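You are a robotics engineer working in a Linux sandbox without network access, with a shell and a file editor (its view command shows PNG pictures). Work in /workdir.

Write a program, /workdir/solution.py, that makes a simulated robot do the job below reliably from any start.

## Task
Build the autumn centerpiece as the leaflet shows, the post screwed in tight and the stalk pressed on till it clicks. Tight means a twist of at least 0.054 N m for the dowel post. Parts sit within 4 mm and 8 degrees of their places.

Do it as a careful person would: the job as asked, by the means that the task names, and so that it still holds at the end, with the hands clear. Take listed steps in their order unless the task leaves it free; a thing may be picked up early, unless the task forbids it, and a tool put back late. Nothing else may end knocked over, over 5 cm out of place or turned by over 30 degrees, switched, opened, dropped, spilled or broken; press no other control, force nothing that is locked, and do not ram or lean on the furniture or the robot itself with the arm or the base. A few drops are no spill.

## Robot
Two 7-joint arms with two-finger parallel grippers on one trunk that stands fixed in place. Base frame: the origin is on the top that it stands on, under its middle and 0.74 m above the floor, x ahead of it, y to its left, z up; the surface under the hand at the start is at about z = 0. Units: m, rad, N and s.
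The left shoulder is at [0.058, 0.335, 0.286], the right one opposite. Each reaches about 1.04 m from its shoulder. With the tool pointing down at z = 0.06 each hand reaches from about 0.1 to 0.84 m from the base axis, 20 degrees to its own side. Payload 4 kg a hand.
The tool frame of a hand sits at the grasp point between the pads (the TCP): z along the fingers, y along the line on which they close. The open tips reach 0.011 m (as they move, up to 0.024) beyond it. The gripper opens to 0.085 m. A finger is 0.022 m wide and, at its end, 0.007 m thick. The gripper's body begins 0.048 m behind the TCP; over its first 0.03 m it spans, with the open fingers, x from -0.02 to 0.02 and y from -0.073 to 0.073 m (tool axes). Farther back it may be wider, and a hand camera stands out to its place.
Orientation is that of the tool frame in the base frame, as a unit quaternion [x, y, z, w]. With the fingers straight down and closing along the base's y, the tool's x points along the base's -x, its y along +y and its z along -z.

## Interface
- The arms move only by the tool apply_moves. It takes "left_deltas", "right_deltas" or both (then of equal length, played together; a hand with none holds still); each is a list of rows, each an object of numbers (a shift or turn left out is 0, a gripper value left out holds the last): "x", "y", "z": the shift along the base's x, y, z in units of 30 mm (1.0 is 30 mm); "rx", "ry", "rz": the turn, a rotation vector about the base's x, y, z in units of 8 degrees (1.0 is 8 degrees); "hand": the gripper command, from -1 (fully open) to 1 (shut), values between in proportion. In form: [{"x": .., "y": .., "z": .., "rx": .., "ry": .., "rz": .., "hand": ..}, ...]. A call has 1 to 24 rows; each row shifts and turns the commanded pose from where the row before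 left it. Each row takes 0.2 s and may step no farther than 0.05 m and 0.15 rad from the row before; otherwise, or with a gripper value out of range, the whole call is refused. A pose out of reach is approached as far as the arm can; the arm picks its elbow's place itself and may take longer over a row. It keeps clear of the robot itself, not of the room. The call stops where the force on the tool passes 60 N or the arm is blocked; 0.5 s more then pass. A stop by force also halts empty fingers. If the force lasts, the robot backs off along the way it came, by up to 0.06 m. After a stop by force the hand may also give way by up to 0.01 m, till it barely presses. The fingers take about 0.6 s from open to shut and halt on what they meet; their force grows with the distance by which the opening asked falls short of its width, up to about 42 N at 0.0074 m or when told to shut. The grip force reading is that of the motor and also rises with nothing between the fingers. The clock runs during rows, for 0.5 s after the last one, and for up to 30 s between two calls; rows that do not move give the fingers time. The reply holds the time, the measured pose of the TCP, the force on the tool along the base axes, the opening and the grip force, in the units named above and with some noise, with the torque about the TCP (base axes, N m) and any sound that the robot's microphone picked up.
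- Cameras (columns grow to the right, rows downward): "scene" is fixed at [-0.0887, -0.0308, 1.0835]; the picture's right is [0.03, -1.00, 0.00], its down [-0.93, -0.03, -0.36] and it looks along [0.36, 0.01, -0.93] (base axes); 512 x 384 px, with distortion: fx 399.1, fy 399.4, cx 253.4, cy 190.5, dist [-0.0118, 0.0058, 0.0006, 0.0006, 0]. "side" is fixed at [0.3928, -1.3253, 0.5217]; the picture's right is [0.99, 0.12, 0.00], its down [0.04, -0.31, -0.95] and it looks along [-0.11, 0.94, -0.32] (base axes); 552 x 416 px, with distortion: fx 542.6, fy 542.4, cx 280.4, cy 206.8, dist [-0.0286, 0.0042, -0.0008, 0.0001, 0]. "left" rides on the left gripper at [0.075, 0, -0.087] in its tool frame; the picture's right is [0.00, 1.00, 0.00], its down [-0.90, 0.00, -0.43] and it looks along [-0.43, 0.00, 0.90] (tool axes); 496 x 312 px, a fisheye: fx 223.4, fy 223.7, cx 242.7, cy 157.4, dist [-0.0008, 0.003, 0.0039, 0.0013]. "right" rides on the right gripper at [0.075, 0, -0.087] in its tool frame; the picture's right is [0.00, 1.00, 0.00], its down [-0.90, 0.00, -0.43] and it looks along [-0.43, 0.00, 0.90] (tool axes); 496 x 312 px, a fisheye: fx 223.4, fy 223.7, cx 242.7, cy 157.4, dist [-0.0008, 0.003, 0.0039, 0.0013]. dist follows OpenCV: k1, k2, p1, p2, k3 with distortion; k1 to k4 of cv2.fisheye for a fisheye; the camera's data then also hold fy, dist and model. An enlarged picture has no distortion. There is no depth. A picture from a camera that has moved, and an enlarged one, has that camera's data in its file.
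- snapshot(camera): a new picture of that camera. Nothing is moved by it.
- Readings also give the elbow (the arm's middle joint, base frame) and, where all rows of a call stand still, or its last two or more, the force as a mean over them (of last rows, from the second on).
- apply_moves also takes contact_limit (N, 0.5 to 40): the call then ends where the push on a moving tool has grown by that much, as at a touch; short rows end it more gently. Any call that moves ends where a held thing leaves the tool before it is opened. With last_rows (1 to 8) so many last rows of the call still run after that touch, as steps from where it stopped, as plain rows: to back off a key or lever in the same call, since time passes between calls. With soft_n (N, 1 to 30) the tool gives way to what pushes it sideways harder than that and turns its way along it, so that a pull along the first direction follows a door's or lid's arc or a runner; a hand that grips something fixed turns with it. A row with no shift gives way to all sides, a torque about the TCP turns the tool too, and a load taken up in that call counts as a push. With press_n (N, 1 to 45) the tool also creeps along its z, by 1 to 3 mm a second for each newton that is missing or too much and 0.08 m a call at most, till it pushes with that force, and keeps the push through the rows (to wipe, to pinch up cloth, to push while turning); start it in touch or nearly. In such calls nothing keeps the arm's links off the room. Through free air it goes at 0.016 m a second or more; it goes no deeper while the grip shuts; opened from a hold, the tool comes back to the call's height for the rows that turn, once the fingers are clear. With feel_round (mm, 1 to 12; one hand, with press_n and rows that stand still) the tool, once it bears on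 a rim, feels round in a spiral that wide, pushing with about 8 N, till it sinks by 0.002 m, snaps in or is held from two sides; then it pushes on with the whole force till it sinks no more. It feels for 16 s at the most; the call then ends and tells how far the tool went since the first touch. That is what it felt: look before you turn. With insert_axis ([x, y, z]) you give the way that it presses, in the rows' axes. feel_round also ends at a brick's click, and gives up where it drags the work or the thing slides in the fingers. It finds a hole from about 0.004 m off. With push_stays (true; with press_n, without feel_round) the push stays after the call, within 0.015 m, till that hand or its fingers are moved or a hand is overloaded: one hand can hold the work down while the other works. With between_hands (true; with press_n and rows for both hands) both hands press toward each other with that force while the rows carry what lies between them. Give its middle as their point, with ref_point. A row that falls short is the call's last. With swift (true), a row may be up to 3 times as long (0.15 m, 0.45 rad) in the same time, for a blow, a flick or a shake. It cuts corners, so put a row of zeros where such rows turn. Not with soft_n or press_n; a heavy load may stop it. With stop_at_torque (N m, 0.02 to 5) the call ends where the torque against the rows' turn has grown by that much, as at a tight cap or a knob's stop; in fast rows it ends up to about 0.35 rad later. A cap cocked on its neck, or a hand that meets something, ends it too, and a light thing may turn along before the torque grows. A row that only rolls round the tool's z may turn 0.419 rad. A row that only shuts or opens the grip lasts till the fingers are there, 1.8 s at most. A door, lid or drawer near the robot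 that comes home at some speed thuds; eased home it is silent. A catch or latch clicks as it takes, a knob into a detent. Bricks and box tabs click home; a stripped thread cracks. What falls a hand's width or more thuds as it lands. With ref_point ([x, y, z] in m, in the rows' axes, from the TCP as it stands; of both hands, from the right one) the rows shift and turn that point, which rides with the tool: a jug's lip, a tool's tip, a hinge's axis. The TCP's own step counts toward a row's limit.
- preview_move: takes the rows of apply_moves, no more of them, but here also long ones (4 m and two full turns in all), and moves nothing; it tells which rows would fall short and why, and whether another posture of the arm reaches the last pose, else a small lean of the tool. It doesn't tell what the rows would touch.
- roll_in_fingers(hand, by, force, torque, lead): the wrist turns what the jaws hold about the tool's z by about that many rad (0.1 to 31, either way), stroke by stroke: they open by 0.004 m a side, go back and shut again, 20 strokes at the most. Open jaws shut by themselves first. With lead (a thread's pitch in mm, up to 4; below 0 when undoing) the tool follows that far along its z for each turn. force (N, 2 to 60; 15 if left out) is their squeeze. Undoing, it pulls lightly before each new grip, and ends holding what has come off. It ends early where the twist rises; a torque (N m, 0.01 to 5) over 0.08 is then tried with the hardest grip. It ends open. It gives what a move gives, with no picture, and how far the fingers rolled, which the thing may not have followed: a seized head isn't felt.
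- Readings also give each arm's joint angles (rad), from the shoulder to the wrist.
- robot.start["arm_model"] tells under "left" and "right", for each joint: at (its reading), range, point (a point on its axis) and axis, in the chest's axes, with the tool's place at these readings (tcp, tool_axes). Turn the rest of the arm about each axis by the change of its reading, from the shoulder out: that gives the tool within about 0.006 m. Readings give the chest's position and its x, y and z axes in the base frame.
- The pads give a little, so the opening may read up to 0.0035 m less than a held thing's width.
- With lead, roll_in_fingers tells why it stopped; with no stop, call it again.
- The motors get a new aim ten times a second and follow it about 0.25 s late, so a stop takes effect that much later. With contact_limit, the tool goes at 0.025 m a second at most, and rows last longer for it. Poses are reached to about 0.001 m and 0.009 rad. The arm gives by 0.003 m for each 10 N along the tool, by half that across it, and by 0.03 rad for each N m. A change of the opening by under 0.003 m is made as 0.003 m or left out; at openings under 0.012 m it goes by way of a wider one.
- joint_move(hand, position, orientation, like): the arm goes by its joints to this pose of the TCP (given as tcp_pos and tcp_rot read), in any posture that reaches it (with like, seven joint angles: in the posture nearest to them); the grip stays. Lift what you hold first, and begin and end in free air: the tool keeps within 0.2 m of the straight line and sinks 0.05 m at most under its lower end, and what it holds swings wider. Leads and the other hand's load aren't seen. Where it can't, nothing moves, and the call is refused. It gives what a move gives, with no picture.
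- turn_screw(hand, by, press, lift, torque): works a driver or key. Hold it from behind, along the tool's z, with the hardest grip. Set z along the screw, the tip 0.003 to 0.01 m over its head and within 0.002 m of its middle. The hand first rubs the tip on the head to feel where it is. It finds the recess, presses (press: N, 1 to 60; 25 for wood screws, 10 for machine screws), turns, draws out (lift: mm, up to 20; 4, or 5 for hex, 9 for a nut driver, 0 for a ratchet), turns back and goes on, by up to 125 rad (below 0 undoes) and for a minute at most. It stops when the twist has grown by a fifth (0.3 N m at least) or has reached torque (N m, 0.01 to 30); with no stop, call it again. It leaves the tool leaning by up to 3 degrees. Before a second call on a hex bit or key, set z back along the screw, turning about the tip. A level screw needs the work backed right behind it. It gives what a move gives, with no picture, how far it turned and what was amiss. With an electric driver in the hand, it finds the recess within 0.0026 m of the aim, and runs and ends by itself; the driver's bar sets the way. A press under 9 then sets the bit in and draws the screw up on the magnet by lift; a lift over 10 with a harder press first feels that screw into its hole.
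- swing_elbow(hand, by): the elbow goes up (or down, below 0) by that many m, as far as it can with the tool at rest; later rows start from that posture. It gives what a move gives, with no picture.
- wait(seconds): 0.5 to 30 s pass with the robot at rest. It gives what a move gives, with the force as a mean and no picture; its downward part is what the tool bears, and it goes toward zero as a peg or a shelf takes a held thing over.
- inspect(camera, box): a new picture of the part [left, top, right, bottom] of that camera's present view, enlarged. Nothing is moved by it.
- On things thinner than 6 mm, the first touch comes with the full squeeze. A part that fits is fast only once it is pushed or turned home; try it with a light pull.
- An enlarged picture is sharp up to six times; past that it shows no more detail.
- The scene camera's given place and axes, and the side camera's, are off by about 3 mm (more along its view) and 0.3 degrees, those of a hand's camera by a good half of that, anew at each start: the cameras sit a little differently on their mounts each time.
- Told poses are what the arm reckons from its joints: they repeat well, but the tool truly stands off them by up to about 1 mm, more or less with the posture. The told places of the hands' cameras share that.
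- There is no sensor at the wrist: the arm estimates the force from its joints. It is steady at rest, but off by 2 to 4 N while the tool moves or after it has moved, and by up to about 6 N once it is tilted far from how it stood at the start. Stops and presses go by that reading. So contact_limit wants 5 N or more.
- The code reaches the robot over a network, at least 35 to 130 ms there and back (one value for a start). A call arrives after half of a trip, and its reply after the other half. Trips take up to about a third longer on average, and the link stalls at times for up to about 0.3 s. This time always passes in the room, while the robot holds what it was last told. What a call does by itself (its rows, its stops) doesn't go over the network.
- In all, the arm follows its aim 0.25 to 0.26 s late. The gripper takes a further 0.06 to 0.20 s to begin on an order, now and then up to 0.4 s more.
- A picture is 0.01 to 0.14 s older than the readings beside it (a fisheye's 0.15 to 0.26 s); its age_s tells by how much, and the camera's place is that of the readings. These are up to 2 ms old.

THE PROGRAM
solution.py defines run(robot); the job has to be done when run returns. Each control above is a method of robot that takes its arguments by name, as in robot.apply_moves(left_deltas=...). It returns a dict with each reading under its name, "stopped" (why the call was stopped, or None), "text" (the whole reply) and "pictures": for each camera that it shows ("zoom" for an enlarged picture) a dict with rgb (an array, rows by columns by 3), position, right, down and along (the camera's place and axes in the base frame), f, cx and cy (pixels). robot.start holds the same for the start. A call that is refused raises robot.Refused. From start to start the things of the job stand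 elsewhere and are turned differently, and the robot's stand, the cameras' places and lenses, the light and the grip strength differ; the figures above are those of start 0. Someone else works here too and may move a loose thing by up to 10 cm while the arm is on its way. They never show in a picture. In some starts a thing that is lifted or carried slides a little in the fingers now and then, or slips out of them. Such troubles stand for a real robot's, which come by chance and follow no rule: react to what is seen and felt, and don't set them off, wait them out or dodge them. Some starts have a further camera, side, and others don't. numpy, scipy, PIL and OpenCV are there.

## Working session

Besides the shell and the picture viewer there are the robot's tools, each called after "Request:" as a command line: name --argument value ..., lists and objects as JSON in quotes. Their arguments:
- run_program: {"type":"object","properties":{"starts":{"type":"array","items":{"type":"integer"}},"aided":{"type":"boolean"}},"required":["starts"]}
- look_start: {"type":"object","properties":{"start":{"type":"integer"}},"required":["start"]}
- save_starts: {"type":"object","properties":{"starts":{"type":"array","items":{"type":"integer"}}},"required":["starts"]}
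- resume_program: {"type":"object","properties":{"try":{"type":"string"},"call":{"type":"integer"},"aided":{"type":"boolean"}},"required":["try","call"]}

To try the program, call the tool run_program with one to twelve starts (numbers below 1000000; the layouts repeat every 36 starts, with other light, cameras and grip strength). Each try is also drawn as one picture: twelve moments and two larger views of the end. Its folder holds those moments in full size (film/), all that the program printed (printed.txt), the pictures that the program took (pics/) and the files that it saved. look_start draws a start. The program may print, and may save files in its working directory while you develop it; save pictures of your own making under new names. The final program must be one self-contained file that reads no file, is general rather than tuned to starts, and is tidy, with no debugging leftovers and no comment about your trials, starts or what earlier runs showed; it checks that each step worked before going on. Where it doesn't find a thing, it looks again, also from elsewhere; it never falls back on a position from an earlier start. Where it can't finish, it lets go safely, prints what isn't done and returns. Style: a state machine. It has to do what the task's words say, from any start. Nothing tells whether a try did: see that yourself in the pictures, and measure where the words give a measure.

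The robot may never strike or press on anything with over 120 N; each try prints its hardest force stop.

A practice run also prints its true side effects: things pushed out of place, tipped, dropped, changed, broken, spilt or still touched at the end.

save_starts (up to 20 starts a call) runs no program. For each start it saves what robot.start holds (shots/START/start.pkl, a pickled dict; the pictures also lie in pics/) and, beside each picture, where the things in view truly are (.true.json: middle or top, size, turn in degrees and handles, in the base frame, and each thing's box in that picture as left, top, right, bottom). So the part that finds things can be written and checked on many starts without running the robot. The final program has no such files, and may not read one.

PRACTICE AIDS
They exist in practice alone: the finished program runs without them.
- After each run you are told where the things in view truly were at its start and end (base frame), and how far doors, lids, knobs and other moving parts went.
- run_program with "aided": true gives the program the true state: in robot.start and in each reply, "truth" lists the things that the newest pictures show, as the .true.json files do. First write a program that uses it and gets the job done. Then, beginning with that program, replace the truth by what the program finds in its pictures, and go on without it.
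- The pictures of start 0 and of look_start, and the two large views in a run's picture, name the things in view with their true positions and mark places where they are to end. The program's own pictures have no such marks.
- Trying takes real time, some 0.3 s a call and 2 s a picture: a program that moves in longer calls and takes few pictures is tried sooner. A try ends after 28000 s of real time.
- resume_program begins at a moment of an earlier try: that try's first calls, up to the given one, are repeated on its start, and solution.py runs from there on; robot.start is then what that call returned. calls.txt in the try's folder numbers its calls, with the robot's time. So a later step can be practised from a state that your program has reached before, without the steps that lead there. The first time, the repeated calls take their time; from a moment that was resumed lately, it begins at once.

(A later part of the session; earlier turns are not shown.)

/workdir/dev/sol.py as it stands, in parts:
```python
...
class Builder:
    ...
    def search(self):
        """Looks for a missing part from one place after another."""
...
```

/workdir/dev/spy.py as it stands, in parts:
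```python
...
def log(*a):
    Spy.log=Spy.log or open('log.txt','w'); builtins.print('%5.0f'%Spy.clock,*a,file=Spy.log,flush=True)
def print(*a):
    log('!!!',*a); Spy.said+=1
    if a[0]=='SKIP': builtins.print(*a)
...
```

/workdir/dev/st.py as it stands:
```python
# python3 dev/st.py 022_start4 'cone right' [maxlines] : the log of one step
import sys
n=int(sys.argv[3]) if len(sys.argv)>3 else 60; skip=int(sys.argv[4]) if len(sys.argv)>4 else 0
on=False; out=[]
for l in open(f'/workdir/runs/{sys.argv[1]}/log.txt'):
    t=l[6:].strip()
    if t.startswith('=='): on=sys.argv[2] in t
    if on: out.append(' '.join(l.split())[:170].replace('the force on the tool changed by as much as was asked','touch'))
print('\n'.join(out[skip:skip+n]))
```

```bash
cd /workdir && python3 dev/st.py 022_start12 'orange' 60; echo; python3 dev/st.py 022_start1 'orange' 20
```

```text
284 == orange pumpkin at post #118 real 636
288 apply_moves #121 left hand out of reach, approached as far as the arm can: row 3 (row 3: the arm would meet the robot's body; short by 0.01 m and 0.052 rad) F [-0.5 -
288 !!! locate: the left arm fell short by 0.105 m
288 recover #121
291 == orange pumpkin at post #123 real 643
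301 locate orange pumpkin pics [33, 34] 1.57(1.56)+0.90 err [ 0.1 -0.2 -0.2] tilt 0/0
301 plan left tilt 32 price 2.7 w 58 cost 8.5+0.7 open 73 drop 0 #132
310 ~~ moved orange wooden pumpkin [75.0 73.0 21.0] -> [ -3.0 115.0 21.0] tilt 0 0 yaw 175.0 172.0
316 !!! grasp: the fingers missed the orange pumpkin
316 recover #138
320 == orange pumpkin at post #140 real 684
323 ~~ moved red silk dahlia [ 96.0 158.0 31.0] -> [ 89.0 143.0 13.0] tilt 0 70 yaw 55.0 137.0
326 FAILED red dahlia pics [39] 0.68(0.68)+0.21 err [ 8.2 -5.6 15.5] tilt 0/70
326 !!! locate: the orange pumpkin is not where it was
326 recover #146
338 == orange pumpkin at post #148 real 713
338 preview: left hand would fall short: row 12, 13, 14, 15, 16, 17, 18 (row 12: the arm would meet the robot's body; short by 0.007 m and 0.087 rad; another postu
338 preview: left hand would fall short: row 11, 12, 13, 14, 15, 16, 17, 18, 19, 20, 21, 22, 23, 24 (row 11: the arm would meet the robot's body; short by 0.003 m
338 preview: left hand would fall short: row 9, 10, 11 (row 9: the arm would meet the robot's body; short by 0.012 m and 0.122 rad; another posture of the arm reac
338 preview: left hand would fall short: row 23, 24 (row 23: the arm would meet the robot's body; short by 0.024 m and 0.0 rad; no clear posture reaches the last p
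353 locate orange pumpkin pics [40, 41] 1.51(1.45)+0.78 err [ 0.3 -0.3 -1.5] tilt 0/0
353 preview: left hand would fall short: row 16, 17, 18, 19, 20, 21, 22, 23, 24 (row 16: the arm would meet the robot's body; short by 0.026 m and 0.017 rad; anoth
353 preview: left hand would fall short: row 14, 15, 16, 17, 18, 19, 20, 21, 22, 23, 24 (row 14: the arm would meet the robot's body; short by 0.002 m and 0.052 ra
353 preview: left hand would fall short: row 16, 17, 18, 19, 20, 21, 22, 23, 24 (row 16: the arm would meet the robot's body; short by 0.024 m and 0.052 rad; anoth
353 preview: left hand would fall short: row 16, 17, 18, 19, 20, 21, 22, 23, 24 (row 16: the arm would meet the robot's body; short by 0.004 m and 0.0 rad; another
353 preview: left hand would fall short: row 16, 17, 18, 19, 20, 21, 22, 23, 24 (row 16: the arm would meet the robot's body; short by 0.024 m and 0.017 rad; anoth
353 preview: left hand would fall short: row 14, 15, 16, 17, 18, 19, 20, 21, 22, 23 (row 14: the arm would meet the robot's body; short by 0.001 m and 0.07 rad; an
353 preview: left hand would fall short: row 16, 17, 18, 19, 20, 21, 22, 23, 24 (row 16: the arm would meet the robot's body; short by 0.013 m and 0.0 rad; another
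353 preview: left hand would fall short: row 16, 17, 18, 19, 20, 21, 22, 23, 24 (row 16: the arm would meet the robot's body; short by 0.039 m and 0.017 rad; anoth
353 preview: left hand would fall short: row 14, 15, 16, 17, 18, 19, 20, 21, 22, 23, 24 (row 14: the arm would meet the robot's body; short by 0.003 m and 0.087 ra
353 preview: left hand would fall short: row 4, 5, 6, 7, 8, 9, 10, 11, 12, 13, 14, 15, 16, 17, 18, 19, 20, 21, 22, 23, 24 (row 4: the arm would meet the robot's bo
353 preview: left hand would fall short: row 4, 5, 6, 7, 8, 9, 10, 11, 12, 13, 14, 15, 16, 17, 18, 19, 20, 21, 22, 23, 24 (row 4: the arm would meet the robot's bo
369 apply_moves #183 left hand out of reach, approached as far as the arm can: row 4 (row 4: the arm would meet the robot's body; short by 0.014 m and 0.07 rad) F [-3.1 -
369 !!! plan: the left arm fell short by 0.235 m
369 recover #183
371 == orange pumpkin at post #185 real 783
371 preview: left hand would fall short: row 3, 4, 5, 6, 7, 8, 9, 10, 11, 12, 13, 14, 15, 16, 17, 18, 19, 20, 21, 22, 23, 24 (row 3: the arm would meet the robot's
371 preview: left hand would fall short: row 2, 3, 4, 5, 6, 7, 8, 9, 10, 11, 12, 13, 14, 15, 16, 17, 18, 19, 20, 21, 22, 23, 24 (row 2: the arm would meet the robo
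371 preview: left hand would fall short: row 2, 3, 4, 5, 6, 7, 8, 9, 10, 11, 12, 13, 14, 15, 16, 17, 18, 19, 20, 21, 22, 23, 24 (row 2: the arm would meet the robo
371 preview: left hand would fall short: row 2, 3, 4, 5, 6, 7, 8, 9, 10, 11, 12, 13, 14, 15, 16, 17, 18, 19, 20, 21, 22, 23, 24 (row 2: the arm would meet the robo
377 locate orange pumpkin pics [43, 44] 1.55(1.52)+0.82 err [ 0.4 -0.4 -1.2] tilt 0/0
377 preview: left hand would fall short: row 15, 16, 17, 18, 19, 20, 21, 22, 23, 24 (row 15: the arm would meet the robot's body; short by 0.018 m and 0.436 rad; a
377 preview: left hand would fall short: row 14, 15, 16, 17, 18, 19, 20, 21, 22, 23 (row 14: the arm would meet the robot's body; short by 0.001 m and 0.087 rad; a
377 preview: left hand would fall short: row 16, 17, 18, 19, 20, 21, 22, 23, 24 (row 16: the arm would meet the robot's body; short by 0.039 m and 0.017 rad; anoth
377 preview: left hand would fall short: row 16, 17, 18, 19, 20, 21, 22, 23, 24 (row 16: the arm would meet the robot's body; short by 0.005 m and 0.0 rad; another
377 preview: left hand would fall short: row 15, 16, 17, 18, 19, 20, 21, 22, 23, 24 (row 15: the arm would meet the robot's body; short by 0.01 m and 0.384 rad; an
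377 preview: left hand would fall short: row 14, 15, 16, 17, 18, 19, 20, 21, 22, 23, 24 (row 14: the arm would meet the robot's body; short by 0.004 m and 0.14 rad
377 preview: left hand would fall short: row 16, 17, 18, 19, 20, 21, 22, 23, 24 (row 16: the arm would meet the robot's body; short by 0.025 m and 0.017 rad; anoth
377 preview: left hand would fall short: row 14, 15, 16, 17, 18, 19, 20, 21, 22, 23 (row 14: the arm would meet the robot's body; short by 0.001 m and 0.087 rad; a
377 preview: left hand would fall short: row 16, 17, 18, 19, 20, 21, 22, 23, 24 (row 16: the arm would meet the robot's body; short by 0.015 m and 0.0 rad; another
377 preview: left hand would fall short: row 4, 5, 6, 7, 8, 9, 10, 11, 12, 13, 14, 15, 16, 17, 18, 19, 20, 21, 22, 23, 24 (row 4: the arm would meet the robot's bo
377 preview: left hand would fall short: row 4, 5, 6, 7, 8, 9, 10, 11, 12, 13, 14, 15, 16, 17, 18, 19, 20, 21, 22, 23, 24 (row 4: the arm would meet the robot's bo
390 apply_moves #216 left hand out of reach, approached as far as the arm can: row 4 (row 4: the arm would meet the robot's body; short by 0.01 m and 0.052 rad) F [-1.0 1
390 !!! plan: the left arm fell short by 0.235 m
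390 recover #216
393 !!! SKIP orange pumpkin at post

288 == orange pumpkin at post #112 real 625
288 preview: left hand would fall short: row 15, 16, 17, 18 (row 15: the arm would meet the robot's body; short by 0.013 m and 0.035 rad; another posture of the ar
294 apply_moves #116 left hand out of reach, approached as far as the arm can: row 5 (row 5: the arm would meet the robot's body; short by 0.005 m and 0.017 rad) F [ 0.2 
294 !!! locate: the left arm fell short by 0.094 m
294 recover #116
305 joint_move #120 None
305 == orange pumpkin at post #120 real 644
305 preview: left hand would fall short: row 3, 4, 5, 6, 7, 9 (row 3: the arm would meet the robot's body; short by 0.017 m and 0.105 rad; another posture of the a
315 locate orange pumpkin pics [33, 34] 1.51(1.51)+0.84 err [-0.5 0.4 -0.6] tilt 0/0
315 plan left tilt 38 price 0.6 w 58 cost 3.5+0.6 open 73 drop 0 #130
336 load d[-0.1 -0.1 -0.3] 0.4deg orange pumpkin pics [37] 1.12(1.12)+0.72 err [ 0.0 0.4 -0.6] tilt 0/1
347 guide post pics [38, 39] 0.75(0.73)+0.50 err [-0.6 -0.0 -1.0] tilt 0/0
347 load d[-0.0 -0.1 -0.1] 0.5deg orange pumpkin pics [40] 1.04(1.04)+0.64 err [-0.3 0.6 -0.1] tilt 1/1
352 load d[ 0.1 0.0 -0.1] 0.3deg orange pumpkin pics [41] 1.05(1.05)+0.65 err [ 0.2 0.2 -0.1] tilt 0/0
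352 guide post pics [38, 39, 41] 0.75(0.73)+0.50 err [-0.4 0.2 -1.0] tilt 0/0
357 insert foot z 150.7 F [1.5 1.1 2.8] w 57.3 #154
364 lower foot z 35.8 F [0.8 0.0 3.1] w 57.3 #156
367 check orange pumpkin pics [42] 1.36(1.36)+0.72 err [ 0.0 -0.3 -0.0] tilt 1/0
```

View /workdir/runs/022_start12/film.png

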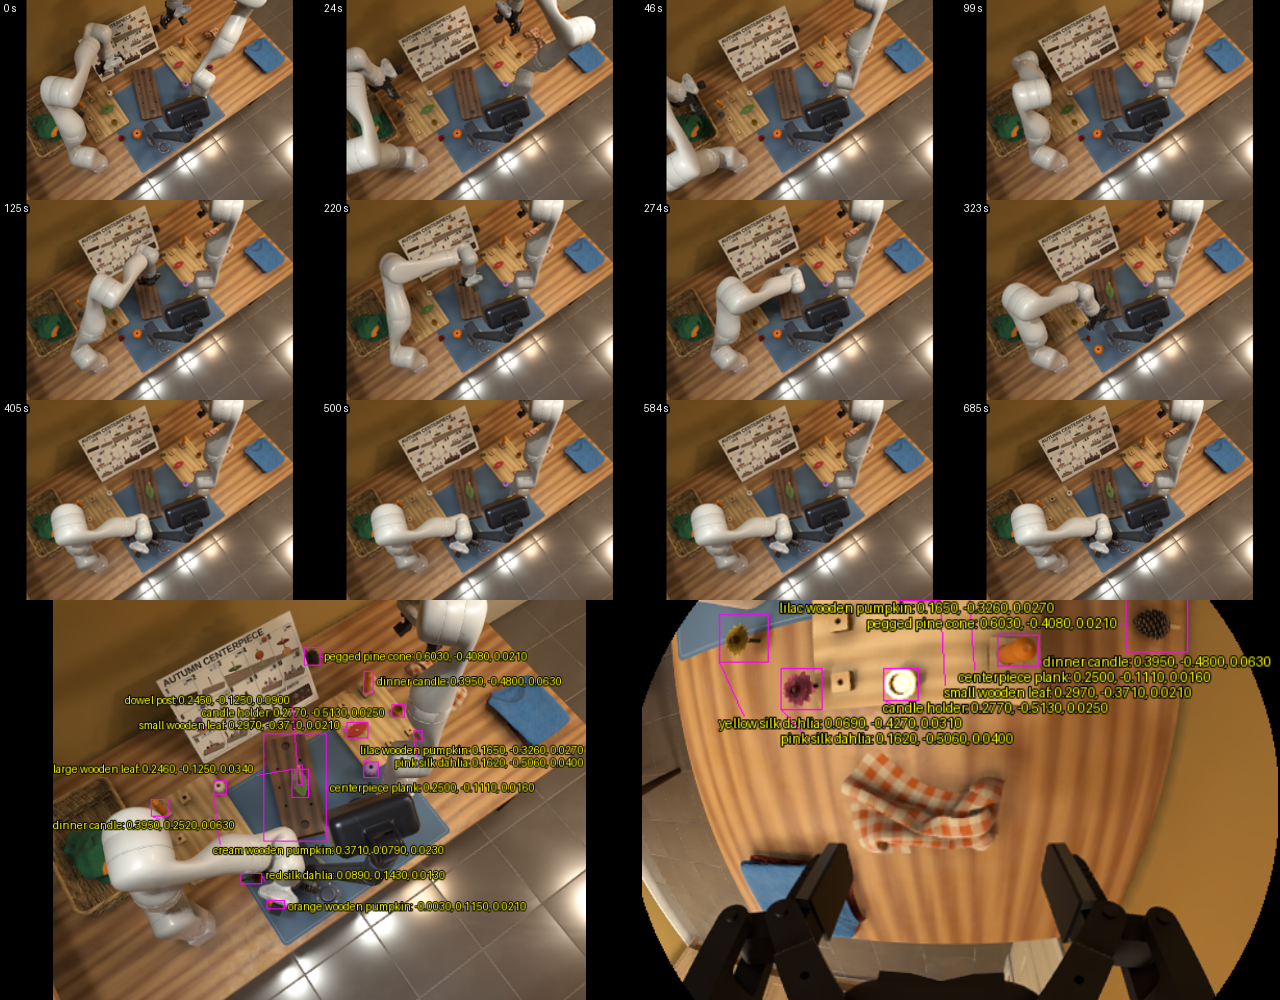

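```bash
cd /workdir && ls runs/022_start12 runs/022_start12/film | head -40; sed -n '112,123p;130,140p;180,186p' runs/022_start12/calls.txt | cut -c1-260; ls dev
```

```text
runs/022_start12:
calls.txt
film
film.png
log.txt
pics
printed.txt
rec.pkl
solution.py

runs/022_start12/film:
00_0s.png
01_24s.png
02_46s.png
03_99s.png
04_125s.png
05_220s.png
06_274s.png
07_323s.png
08_405s.png
09_500s.png
10_584s.png
11_685s.png
112 271.4 s apply_moves
113 273.9 s apply_moves
114 278.9 s apply_moves
115 280.2 s apply_moves
116 281.2 s apply_moves
117 283.7 s apply_moves
118 283.8 s inspect
119 284.1 s preview_move
120 287.3 s apply_moves
121 288.5 s apply_moves
122 290.0 s wait
123 291.0 s apply_moves
130 305.7 s inspect
131 306.3 s preview_move
132 306.4 s preview_move
133 310.2 s apply_moves
134 310.2 s inspect
135 311.9 s apply_moves
136 313.2 s apply_moves
137 314.6 s apply_moves
138 315.9 s apply_moves
139 317.5 s wait
140 319.6 s apply_moves
180 364.9 s preview_move
181 365.0 s preview_move
182 367.2 s swing_elbow
183 368.6 s apply_moves
184 370.1 s wait
185 371.1 s apply_moves
186 371.3 s preview_move
__pycache__
build.py
cast.py
collect.py
cstat.py
data.py
drop.py
ed.py
ends.py
exp1.py
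exp2.py
exp3.py
exp4.py
exp5.py
geo.py
gripfig.py
h.py
lab.py
label.py
mont.py
offsets.pkl
osurvey.py
prof.py
rv.py
samples.pkl
slides.py
sol.py
spy.py
st.py
stalks.pkl
stalks.py
sum.py
t1.py
t2.py
t3.py
t4.py
t5.py
t6.py
t7.pkl
t7.py
t7r.py
t8.py
train.py
truth.py
vm.py
vt.py
```

```bash
cd /workdir && python3 dev/st.py 022_start3 'candle at holder left' 36; echo; python3 dev/st.py 022_start11 'stalk' 70 | grep -v preview
```

```text
1109 == candle at holder left #605 real 1911
1118 locate candle pics [154, 155] 1.15(0.94)+0.96 err [-1.1 0.7 -0.4] tilt 0/0
1118 plan right tilt 20 price 0.0 w 21 cost 0.0+0.0 open 37 drop 0 #614
1132 load d[-0.2 -0.0 5.3] 1.0deg candle pics [158] 0.88(0.88)+0.85 err [-1.2 2.1 -6.1] tilt 2/0
1144 guide holder pics [159, 160] 0.88(0.83)+0.83 err [ 0.5 -0.4 -1.4] tilt 0/0
1144 load d[-1.1 -0.4 0.7] 0.6deg candle pics [161] 0.72(0.72)+0.71 err [-1.0 -2.2 -6.2] tilt 1/2
1150 load d[0.8 0.0 0.3] 0.5deg candle pics [162] 0.73(0.73)+0.78 err [-1.1 -2.5 -7.5] tilt 0/2
1150 guide holder pics [159, 160, 162] 0.87(0.80)+0.74 err [ 0.5 -0.5 -1.5] tilt 0/0
1155 insert foot z 46.0 F [-0.4 -2.1 3.6] w 20.7 #637
1156 apply_moves #638 stopped in row 3 (right hand): touch F [-0.4 -1.6 1.5] z 143.3
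1156 !!! lower: the candle sticks on its way down
1156 recover #638
1165 guide holder pics [163, 164] 0.86(0.85)+0.78 err [ 0.6 -0.3 -1.0] tilt 0/0
1165 load d[-0.8 -0.3 0.1] 0.2deg candle pics [165] 0.76(0.76)+0.72 err [-1.2 -2.5 -7.1] tilt 0/2
1170 load d[ 0.9 0.1 -0.3] 0.8deg candle pics [166] 0.71(0.71)+0.76 err [-1.5 -2.4 -6.2] tilt 1/2
1170 guide holder pics [163, 164, 166] 0.84(0.79)+0.70 err [ 0.6 -0.3 -1.0] tilt 0/0
1175 insert foot z 46.0 F [ 0.7 -1.9 7.3] w 20.7 #654
1176 apply_moves #655 stopped in row 3 (right hand): touch F [ 1.1 -2.7 2.7] z 143.1
1176 !!! lower: the candle sticks on its way down
1176 recover #655
1186 guide holder pics [167, 168] 0.85(0.85)+0.83 err [ 0.6 -0.3 -1.1] tilt 0/0
1186 load d[-0.8 -0.1 0.3] 0.3deg candle pics [169] 0.75(0.75)+0.72 err [-1.3 -3.4 -6.9] tilt 0/1
1191 load d[0.7 0.0 0.1] 0.4deg candle pics [170] 0.70(0.70)+0.77 err [-1.4 -3.7 -7.6] tilt 0/1
1191 guide holder pics [167, 168, 170] 0.85(0.81)+0.75 err [ 0.6 -0.3 -1.1] tilt 0/0
1196 insert foot z 45.7 F [ 3.2 -1.7 5.2] w 20.7 #671
1198 apply_moves #672 stopped in row 3 (right hand): touch F [ 2.7 -1.8 3.5] z 143.1
1198 !!! lower: the candle sticks on its way down
1198 recover #672
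1207 guide holder pics [171, 172] 0.84(0.83)+0.82 err [ 0.6 -0.2 -0.9] tilt 0/0
1207 load d[-1.5 0.1 2.3] 1.2deg candle pics [173] 0.76(0.76)+0.74 err [-2.4 -4.3 -8.9] tilt 1/1
1212 load d[ 1.2 -0.0 -0.8] 1.1deg candle pics [174] 0.73(0.73)+0.78 err [-1.8 -4.0 -8.7] tilt 1/2
1212 guide holder pics [171, 172, 174] 0.83(0.83)+0.73 err [ 0.6 -0.1 -0.8] tilt 0/0
1217 insert foot z 44.8 F [ 0.0 -1.5 3.5] w 20.7 #688
1218 apply_moves #689 stopped in row 3 (right hand): touch F [-0.5 -0.8 3.0] z 143.4
1218 !!! lower: the candle sticks on its way down
1218 recover #689

632 == stalk at post #346 real 1174
650 locate stalk pics [88, 89] 1.53(1.50)+0.91 at [ 432.7 -270.5 16.3] tilt 94
650 plan right tilt -90 price 2.1 w 15 cost 5.1+6.1 open 37 drop 0 #358
675 load d[-0.6 -0.2 -0.4] 0.8deg stalk pics [92] 0.63(0.63)+0.44 at [ 432.5 -269.9 52.0] tilt 95
690 FAILED post pics [93] 0.00(0.00)+0.50 err [-0.5 -0.3 0.0] tilt 0/0
690 !!! carry: the post is not where it was
690 recover #386
693 resurvey #388
694 apply_moves #389 right hand out of reach, approached as far as the arm can: row 4 (row 4: the arm would meet the other arm; short by 0.009 m and 0.105 rad) F [-2.0 -4
694 !!! resurvey: the right arm fell short by 0.154 m
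694 recover #389
697 !!! carry: the stalk cannot be brought to its place in this grip
697 recover #392
703 !!! carry: the stalk cannot be brought to its place in this grip
703 recover #395
720 load d[ 0.6 -0.1 -0.8] 1.4deg stalk pics [94] 1.06(1.06)+0.75 at [ 340.9 -217.3 47.3] tilt 98
720 set_down #403
723 apply_moves #405 stopped in row 8 (right hand): touch F [-2.1 -0.4 -0.6] z 45.0
723 leave #405
725 == stalk at post #407 real 1298
732 FAILED stalk pics [95] 1.17(1.17)+0.92 at [ 306.9 -193.3 18.4] tilt 95
732 !!! locate: the stalk is not where it was
732 recover #414
738 !!! SKIP stalk at post
```

```bash
cd /workdir && python3 dev/st.py 022_start6 'stalk' 40 | grep -v preview; echo;  python3 dev/st.py 022_start6 'cone at' 90 | grep -v preview
```

```text
524 == stalk at post #270 real 1074
543 locate stalk pics [75, 76] 1.17(1.12)+0.87 at [ 428.4 -428.4 16.2] tilt 95
543 plan right tilt -90 price 2.1 w 15 cost 5.8+6.2 open 37 drop 0 #282
562 load d[-0.3 -0.1 -1.5] 2.6deg stalk pics [79] 0.86(0.86)+0.60 at [ 428.2 -429.0 52.7] tilt 97
582 FAILED post pics [80, 81] 0.00(0.00)+0.50 err [0.1 0.1 0.0] tilt 0/0
582 !!! carry: the post is not where it was
582 recover #302
585 resurvey #304
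586 apply_moves #305 right hand out of reach, approached as far as the arm can: row 3 (row 3: the arm would meet the other arm; short by 0.008 m and 0.087 rad) F [-1.2 -2
586 !!! resurvey: the right arm fell short by 0.178 m
586 recover #305
595 guide post pics [82, 83] 0.82(0.80)+0.50 err [0.1 0.6 0.5] tilt 0/0
595 load d[-1.4 -0.0 -0.0] 3.9deg stalk pics [84] 1.20(1.20)+0.93 at [285.9 67.8 193.1] tilt 4
600 load d[-0.0 0.0 0.0] 0.1deg stalk pics [85] 1.15(1.15)+0.92 at [298.5 -9.5 188.3] tilt 0
600 guide post pics [82, 83, 85] 0.83(0.79)+0.50 err [0.1 0.6 0.4] tilt 0/0
604 insert foot z 150.3 F [-3.2 -5.4 -0.9] w 17.3 #321
604 press #321
606 apply_moves #322 stopped in row 9 (right hand): touch heard: snap F [-2.1 -4.4 -0.4] z 165.2

609 == cone at cone left #324 real 1216
623 locate cone pics [86, 87] 1.25(1.25)+0.97 err [ 0.3 -0.5 -0.3] tilt 0/0
623 plan right tilt 20 price 0.3 w 42 cost 0.4+1.6 open 57 drop 0 #334
642 load d[-0.2 -0.3 -0.1] 0.5deg cone pics [90] 1.08(1.08)+0.86 err [0.1 0.1 0.1] tilt 0/0
659 guide plank pics [91, 92] 1.20(1.13)+0.75 err [-0.3 -0.3 -0.4] tilt 0/0
659 load d[ 0.3 -5.0 -1.3] 9.0deg cone pics [93] 1.16(1.16)+0.79 err [ 1.3 0.3 -0.4] tilt 9/8
659 !!! carry: the cone cannot be brought to its place in this grip
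659 recover #354
676 load d[ 0.2 -0.0 -0.2] 0.3deg cone pics [94] 1.35(1.35)+0.96 err [-0.1 0.7 -1.3] tilt 85/83
676 set_down #361
680 apply_moves #363 stopped in row 14 (right hand): touch F [-0.4 -0.7 3.8] z 27.4
680 leave #363
683 == cone at cone left #365 real 1306
692 ~~ moved pegged pine cone [ 398.0 -157.0 64.0] -> [ 402.0 -165.0 21.0] tilt 83 108 yaw 19.0 49.0
694 locate cone pics [95, 96] 1.13(1.04)+0.89 err [ 0.0 0.7 -1.0] tilt 99/108
694 plan right tilt 40 price 3.0 w 42 cost 6.4+1.7 open 57 drop 0 #375
716 load d[ 1.0 -1.3 -1.1] 2.1deg cone pics [99] 1.39(1.39)+0.92 err [0.1 0.8 1.0] tilt 107/109
731 guide plank pics [100, 101] 0.93(0.90)+0.65 err [-0.5 0.5 -1.1] tilt 0/0
731 load d[ 0.1 0.0 -0.3] 0.4deg cone pics [102] 1.32(1.32)+0.85 err [-0.6 0.1 -0.3] tilt 0/2
736 load d[-0.1 -0.0 0.1] 0.1deg cone pics [103] 1.36(1.36)+0.86 err [-0.5 0.8 -0.1] tilt 0/2
736 guide plank pics [100, 101, 103] 0.94(0.89)+0.61 err [-0.6 0.6 -0.9] tilt 0/0
741 insert foot z 21.4 F [-0.7 -1.7 0.1] w 42.4 #399
744 lower foot z 12.4 F [-2.1 -2.6 7.8] w 42.4 #401
747 check cone pics [104] 1.06(1.06)+0.92 err [-0.5 0.6 -0.6] tilt 0/0
747 == cone at cone right #404 real 1400
765 locate cone pics [105, 106] 1.24(1.22)+0.97 err [-0.8 -0.2 0.5] tilt 0/0
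765 plan left tilt 20 price 0.3 w 42 cost 0.5+1.2 open 57 drop 0 #415
783 load d[0.7 0.0 0.0] 0.7deg cone pics [109] 1.30(1.30)+0.90 err [0.1 0.6 0.3] tilt 1/1
796 guide plank pics [110, 111] 1.25(1.21)+0.46 err [ 1.2 0.4 -0.6] tilt 0/0
796 load d[-2.1 6.2 1.2] 11.0deg cone pics [112] 1.13(1.13)+0.90 err [-1.8 -2.6 -2.3] tilt 11/10
796 !!! carry: the cone cannot be brought to its place in this grip
796 recover #433
815 load d[ 0.3 0.4 -0.5] 0.7deg cone pics [113] 1.13(1.13)+0.95 err [-1.8 -0.7 -2.9] tilt 85/83
815 set_down #441
820 apply_moves #443 stopped in row 17 (left hand): touch F [ 0.9 -1.6 0.8] z 43.6
820 leave #443
822 == cone at cone right #445 real 1500
833 ~~ moved pegged pine cone [338.0 221.0 95.0] -> [364.0 222.0 41.0] tilt 83 149 yaw -93.0 -46.0
836 locate cone pics [114, 115] 0.72(0.82)+0.72 err [ 5.1 16.8 -30.6] tilt 1/149
836 plan left tilt 0 price 9.8 w 42 cost 13.2+0.5 open 57 drop 0 #456
875 apply_moves #464 stopped in row 2 (left hand): touch F [1.8 0.8 3.1] z 37.5
875 FAILED cone pics [114, 115, 117] 0.81(0.65)+0.58 err [ 5.0 16.8 -30.2] tilt 1/149
875 !!! grasp: the left arm was stopped on its way: stopped in row 2 (left hand): touch; the commanded pose now lies on th
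875 recover #464
878 == cone at cone right #466 real 1612
888 locate cone pics [118, 119] 1.11(1.08)+0.95 err [ 0.2 -1.1 -4.6] tilt 57/149
888 plan left tilt 30 price 0.0 w 42 cost 0.4+1.6 open 57 drop 0 #476
911 load d[-26.7 -1.5 3.9] 43.5deg cone pics [122] 1.03(1.03)+0.54 err [ 0.9 -0.4 -5.6] tilt 13/149
922 guide plank pics [123, 124] 1.12(1.08)+0.74 err [ 0.3 0.1 -0.6] tilt 0/0
922 load d[ 0.0 -0.1 0.2] 0.2deg cone pics [125] 0.99(0.99)+0.65 err [ 1.7 0.9 -6.3] tilt 0/139
927 load d[-0.1 0.1 0.0] 0.3deg cone pics [126] 0.95(0.95)+0.59 err [ 1.7 1.0 -5.9] tilt 0/139
927 guide plank pics [123, 124, 126] 1.08(0.88)+0.67 err [ 0.3 0.2 -0.5] tilt 0/0
931 insert foot z 22.0 F [ 2.8 -0.1 1.0] w 43.2 #502
934 apply_moves #504 stopped in row 6 (left hand): touch F [3.0 0.1 2.0] z 65.1
934 lower foot z 17.2 F [3.0 0.1 2.0] w 43.2 #504
936 check cone pics [127] 0.69(0.69)+0.82 err [ 1.1 18.6 -2.9] tilt 0/99
```

```bash
cd /workdir && python3 dev/rv.py 022_start3 157,158,161,162 4 && cp m.png m0.png && python3 dev/rv.py 022_start6 79-83,93,112,113 4 && python3 dev/st.py 022_start6 '' 2000 | grep -B1 -A1 preview | cut -c1-150 | head -30
```

```text
562 load d[-0.3 -0.1 -1.5] 2.6deg stalk pics [79] 0.86(0.86)+0.60 at [ 428.2 -429.0 52.7] tilt 97
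562 preview: right hand would fall short: row 23 (row 23: the arm would meet the robot's body; short by 0.017 m and 0.105 rad; another posture of the 
562 preview: right hand would fall short: row 23 (row 23: the arm would meet the robot's body; short by 0.008 m and 0.052 rad; another posture of the 
582 FAILED post pics [80, 81] 0.00(0.00)+0.50 err [0.1 0.1 0.0] tilt 0/0
```

View /workdir/m0.png

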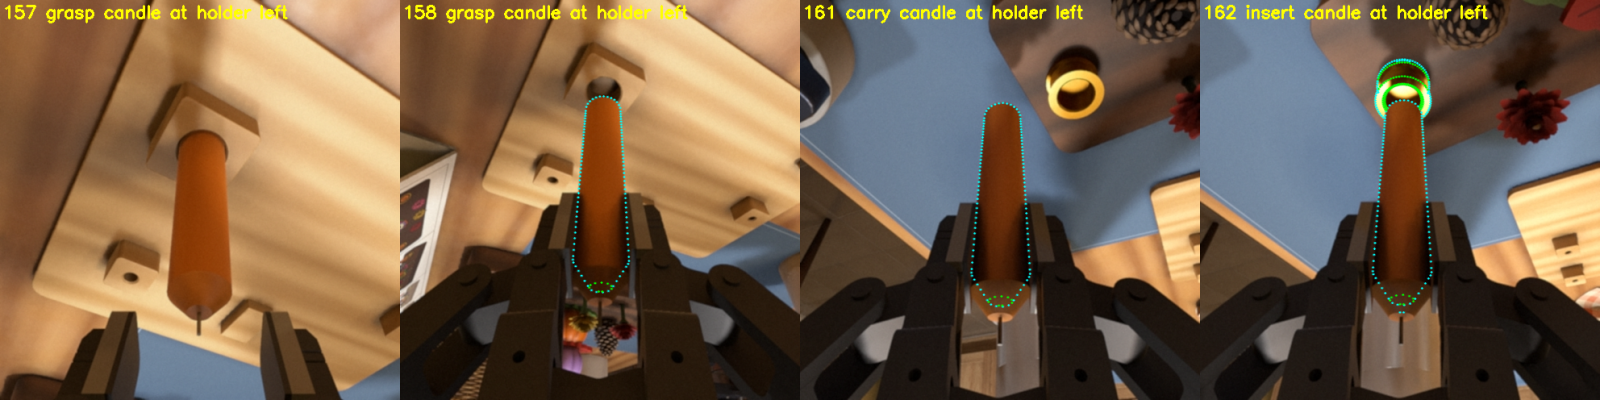

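View /workdir/m.png

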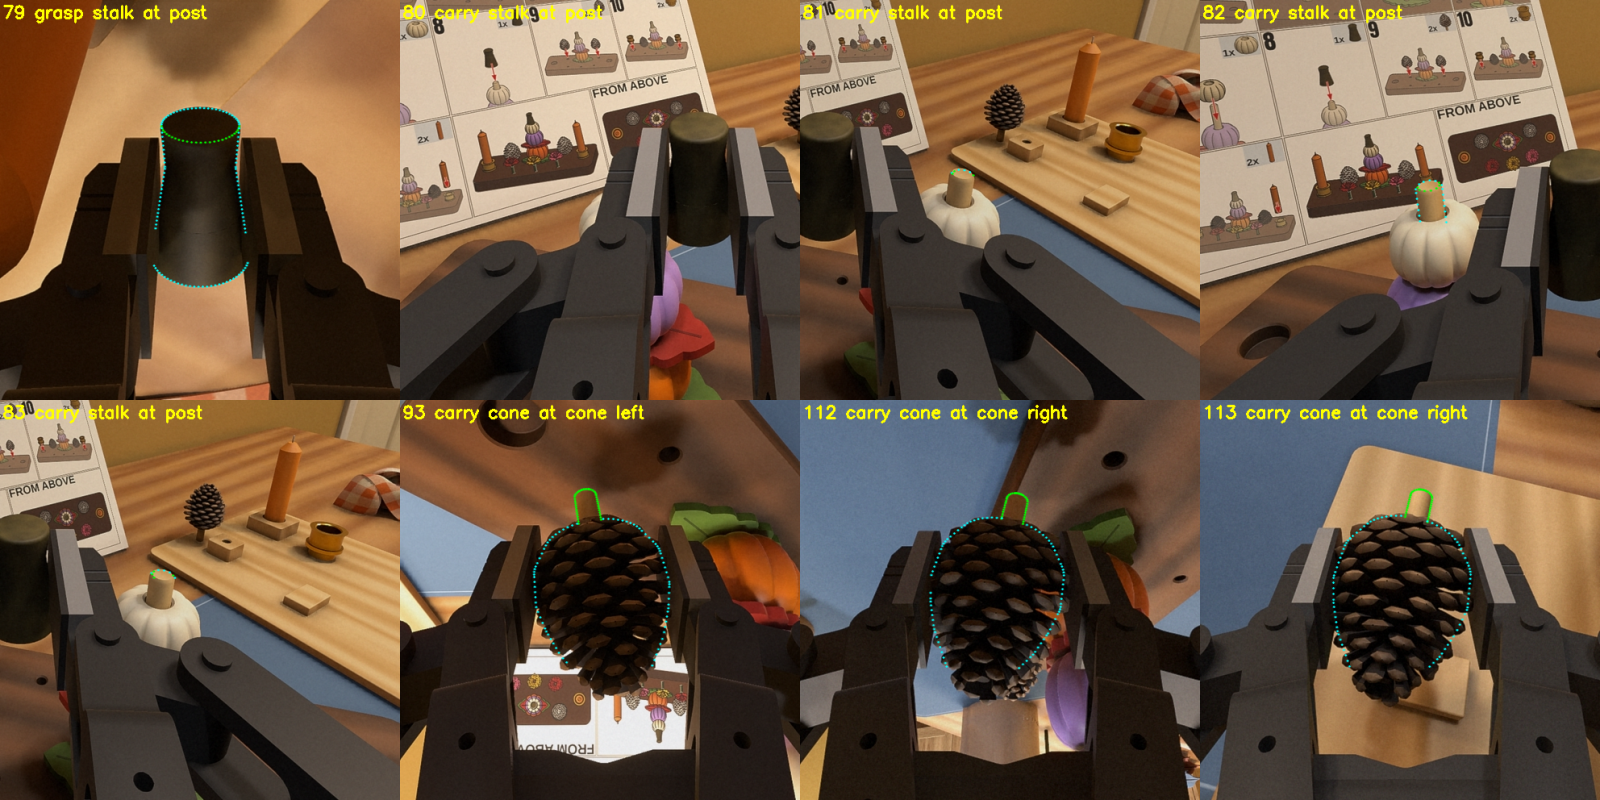

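```bash
cd /workdir && cat > dev/stats.py <<'E'
import sys,glob,re,numpy as np
D={}
for run in sys.argv[1].split(','):
  for f in glob.glob(f'/workdir/runs/{run}_start*/log.txt'):
    for l in open(f):
        m=re.search(r'(check|locate|guide|load) (?:d\[.*?deg )?([a-z ]+) pics \[(.*?)\] ([\d.-]+)\(([\d.-]+)\)\+([\d.]+) (?:err \[(.*?)\] tilt (\d+)/(\d+))?',l)
        if m:
            if 'start4/' in f and int(m[3].split(',')[0])>110 and int(m[3].split(',')[0])<715: continue
            e=np.array(m[7].split(),float) if m[7] else np.zeros(3); dt=abs(int(m[8])-int(m[9])) if m[8] else 0
            k=m[2].split()[-1] if 'dahlia' in m[2] else m[2]
            D.setdefault((m[1],k),[]).append((float(m[4]),float(m[6]),np.hypot(*e[:2]),abs(e[2]),dt))
for k in sorted(D):
    if len(sys.argv)>2 and k[0] not in sys.argv[2]: continue
    a=np.array(D[k]); good=(a[:,2]<3.2)&(a[:,3]<3)&(a[:,4]<12)
    print('%-7s%-15s n %3d sup %s fill %s xy %s z %s | bad'%(*k,good.sum(),np.percentile(a[good,0],[0,5,50]).round(2),np.percentile(a[good,1],[0,50]).round(2),np.percentile(a[good,2],[50,95]).round(1),np.percentile(a[good,3],[50,95]).round(1)),' '.join('%.2f+%.1f(%.0f,%.0f,%d)'%tuple(r) for r in a[~good][:7]))
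E
python3 dev/stats.py 020,022; python3 dev/rv.py 022_start6 114,115,118,119,122,125,126,127 4
```

```text
check  candle          n  25 sup [0.79 0.85 0.92] fill [0.64 0.93] xy [0.7 1.7] z [0.3 0.9] | bad 
check  cone            n  25 sup [1.01 1.02 1.1 ] fill [0.84 0.94] xy [0.8 1.6] z [0.4 1.2] | bad 0.69+0.8(19,3,99)
check  cream pumpkin   n  13 sup [1.09 1.1  1.2 ] fill [0.08 0.52] xy [0.8 1.7] z [0.4 0.6] | bad 
check  dahlia          n  39 sup [1.15 1.2  1.28] fill [0.45 0.74] xy [0.8 1.7] z [0.4 1.6] | bad 
check  holder          n  26 sup [0.83 0.86 0.93] fill [0.19 0.7 ] xy [0.9 1.9] z [1.4 2. ] | bad 
check  large leaf      n  14 sup [1.28 1.28 1.32] fill [0.84 0.85] xy [0.9 2.7] z [0.2 1.1] | bad 
check  lilac pumpkin   n  13 sup [1.34 1.39 1.49] fill [0.84 0.91] xy [0.8 1.3] z [0.3 0.9] | bad 
check  orange pumpkin  n  13 sup [1.19 1.23 1.33] fill [0.61 0.79] xy [0.5 1.7] z [0.3 0.9] | bad 
check  small leaf      n  13 sup [1.05 1.06 1.18] fill [0.67 0.78] xy [0.7 1.8] z [0.5 1.1] | bad 
guide  holder          n  60 sup [0.71 0.79 0.88] fill [0.53 0.74] xy [0.6 1.2] z [0.9 1.4] | bad 
guide  plank           n 254 sup [0.82 0.88 1.21] fill [0.23 0.51] xy [0.8 1.7] z [0.9 1.5] | bad 
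guide  post            n 157 sup [0.62 0.71 0.78] fill [0.5 0.5] xy [0.7 1.7] z [0.6 1.3] | bad 
load   candle          n  75 sup [0.67 0.73 0.83] fill [0.46 0.82] xy [0.8 1.7] z [0.3 1.5] | bad 0.88+0.8(2,6,2) 0.72+0.7(2,6,1) 0.73+0.8(3,8,2) 0.76+0.7(3,7,2) 0.71+0.8(3,6,1) 0.75+0.7(4,7,1) 0.70+0.8(4,8,1)
load   cone            n  92 sup [0.98 1.06 1.16] fill [0.46 0.88] xy [0.8 2. ] z [0.5 1.3] | bad 1.03+0.5(1,6,136) 0.99+0.7(2,6,139) 0.95+0.6(2,6,139) 0.60+0.9(3,3,44) 0.89+0.8(3,1,51) 0.87+0.8(10,2,21) 0.82+0.9(5,10,31)
load   cream pumpkin   n  39 sup [0.88 0.91 1.1 ] fill [0.11 0.49] xy [0.7 1.3] z [0.8 1.3] | bad 
load   dahlia          n 150 sup [1.22 1.29 1.4 ] fill [0.29 0.7 ] xy [0.8 2. ] z [0.4 1.2] | bad 1.40+0.8(3,0,1)
load   holder          n  78 sup [0.53 0.81 0.98] fill [0.23 0.63] xy [1.4 2.5] z [1.5 2.2] | bad 1.02+0.8(4,2,0)
load   large leaf      n  44 sup [1.16 1.18 1.24] fill [0.98 1.  ] xy [0.9 2.1] z [1.  1.7] | bad 
load   lilac pumpkin   n  39 sup [1.11 1.12 1.41] fill [0.91 0.98] xy [0.6 1.1] z [0.7 1.4] | bad 
load   orange pumpkin  n  39 sup [0.96 1.03 1.11] fill [0.48 0.76] xy [0.5 1.1] z [0.6 1.4] | bad 
load   post            n  43 sup [0.69 0.72 0.8 ] fill [0.5 0.5] xy [0.6 2. ] z [1.4 2.2] | bad 
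load   small leaf      n  39 sup [0.83 0.85 1.  ] fill [0.49 0.68] xy [1.1 2. ] z [1.3 2.6] | bad 
load   stalk           n  47 sup [0.63 0.87 1.15] fill [0.36 0.78] xy [0. 0.] z [0. 0.] | bad 
locate candle          n  26 sup [0.92 1.1  1.18] fill [0.85 0.96] xy [0.7 1.3] z [0.2 1. ] | bad 
locate cone            n  32 sup [1.13 1.18 1.24] fill [0.82 0.94] xy [0.8 1.9] z [0.6 1.8] | bad 0.72+0.7(18,31,148) 1.11+0.9(1,5,92) 1.03+1.0(4,2,47)
locate cream pumpkin   n  13 sup [1.17 1.17 1.33] fill [0.51 0.78] xy [0.6 2.1] z [0.5 1.1] | bad 
locate dahlia          n  39 sup [1.13 1.16 1.21] fill [0.64 0.83] xy [0.6 1.1] z [0.5 1.7] | bad 
locate holder          n  27 sup [0.92 1.   1.1 ] fill [0.51 0.77] xy [0.5 1.2] z [1.  1.4] | bad 
locate large leaf      n  15 sup [1.35 1.35 1.4 ] fill [0.99 1.  ] xy [0.9 2. ] z [1.2 1.7] | bad 
locate lilac pumpkin   n  14 sup [1.56 1.56 1.6 ] fill [0.93 0.95] xy [0.6 1.2] z [1.2 1.5] | bad 
locate orange pumpkin  n  17 sup [1.48 1.49 1.57] fill [0.63 0.9 ] xy [0.5 1.2] z [0.6 1.3] | bad 0.79+0.6(6,11,6)
locate post            n  15 sup [0.77 0.78 0.83] fill [0.5 0.5] xy [0.4 2.1] z [0.8 1.1] | bad 
locate small leaf      n  13 sup [1.28 1.28 1.32] fill [0.94 0.97] xy [1.2 1.7] z [1.4 1.9] | bad 
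locate stalk           n  18 sup [1.05 1.13 1.28] fill [0.69 0.89] xy [0. 0.] z [0. 0.] | bad 
```

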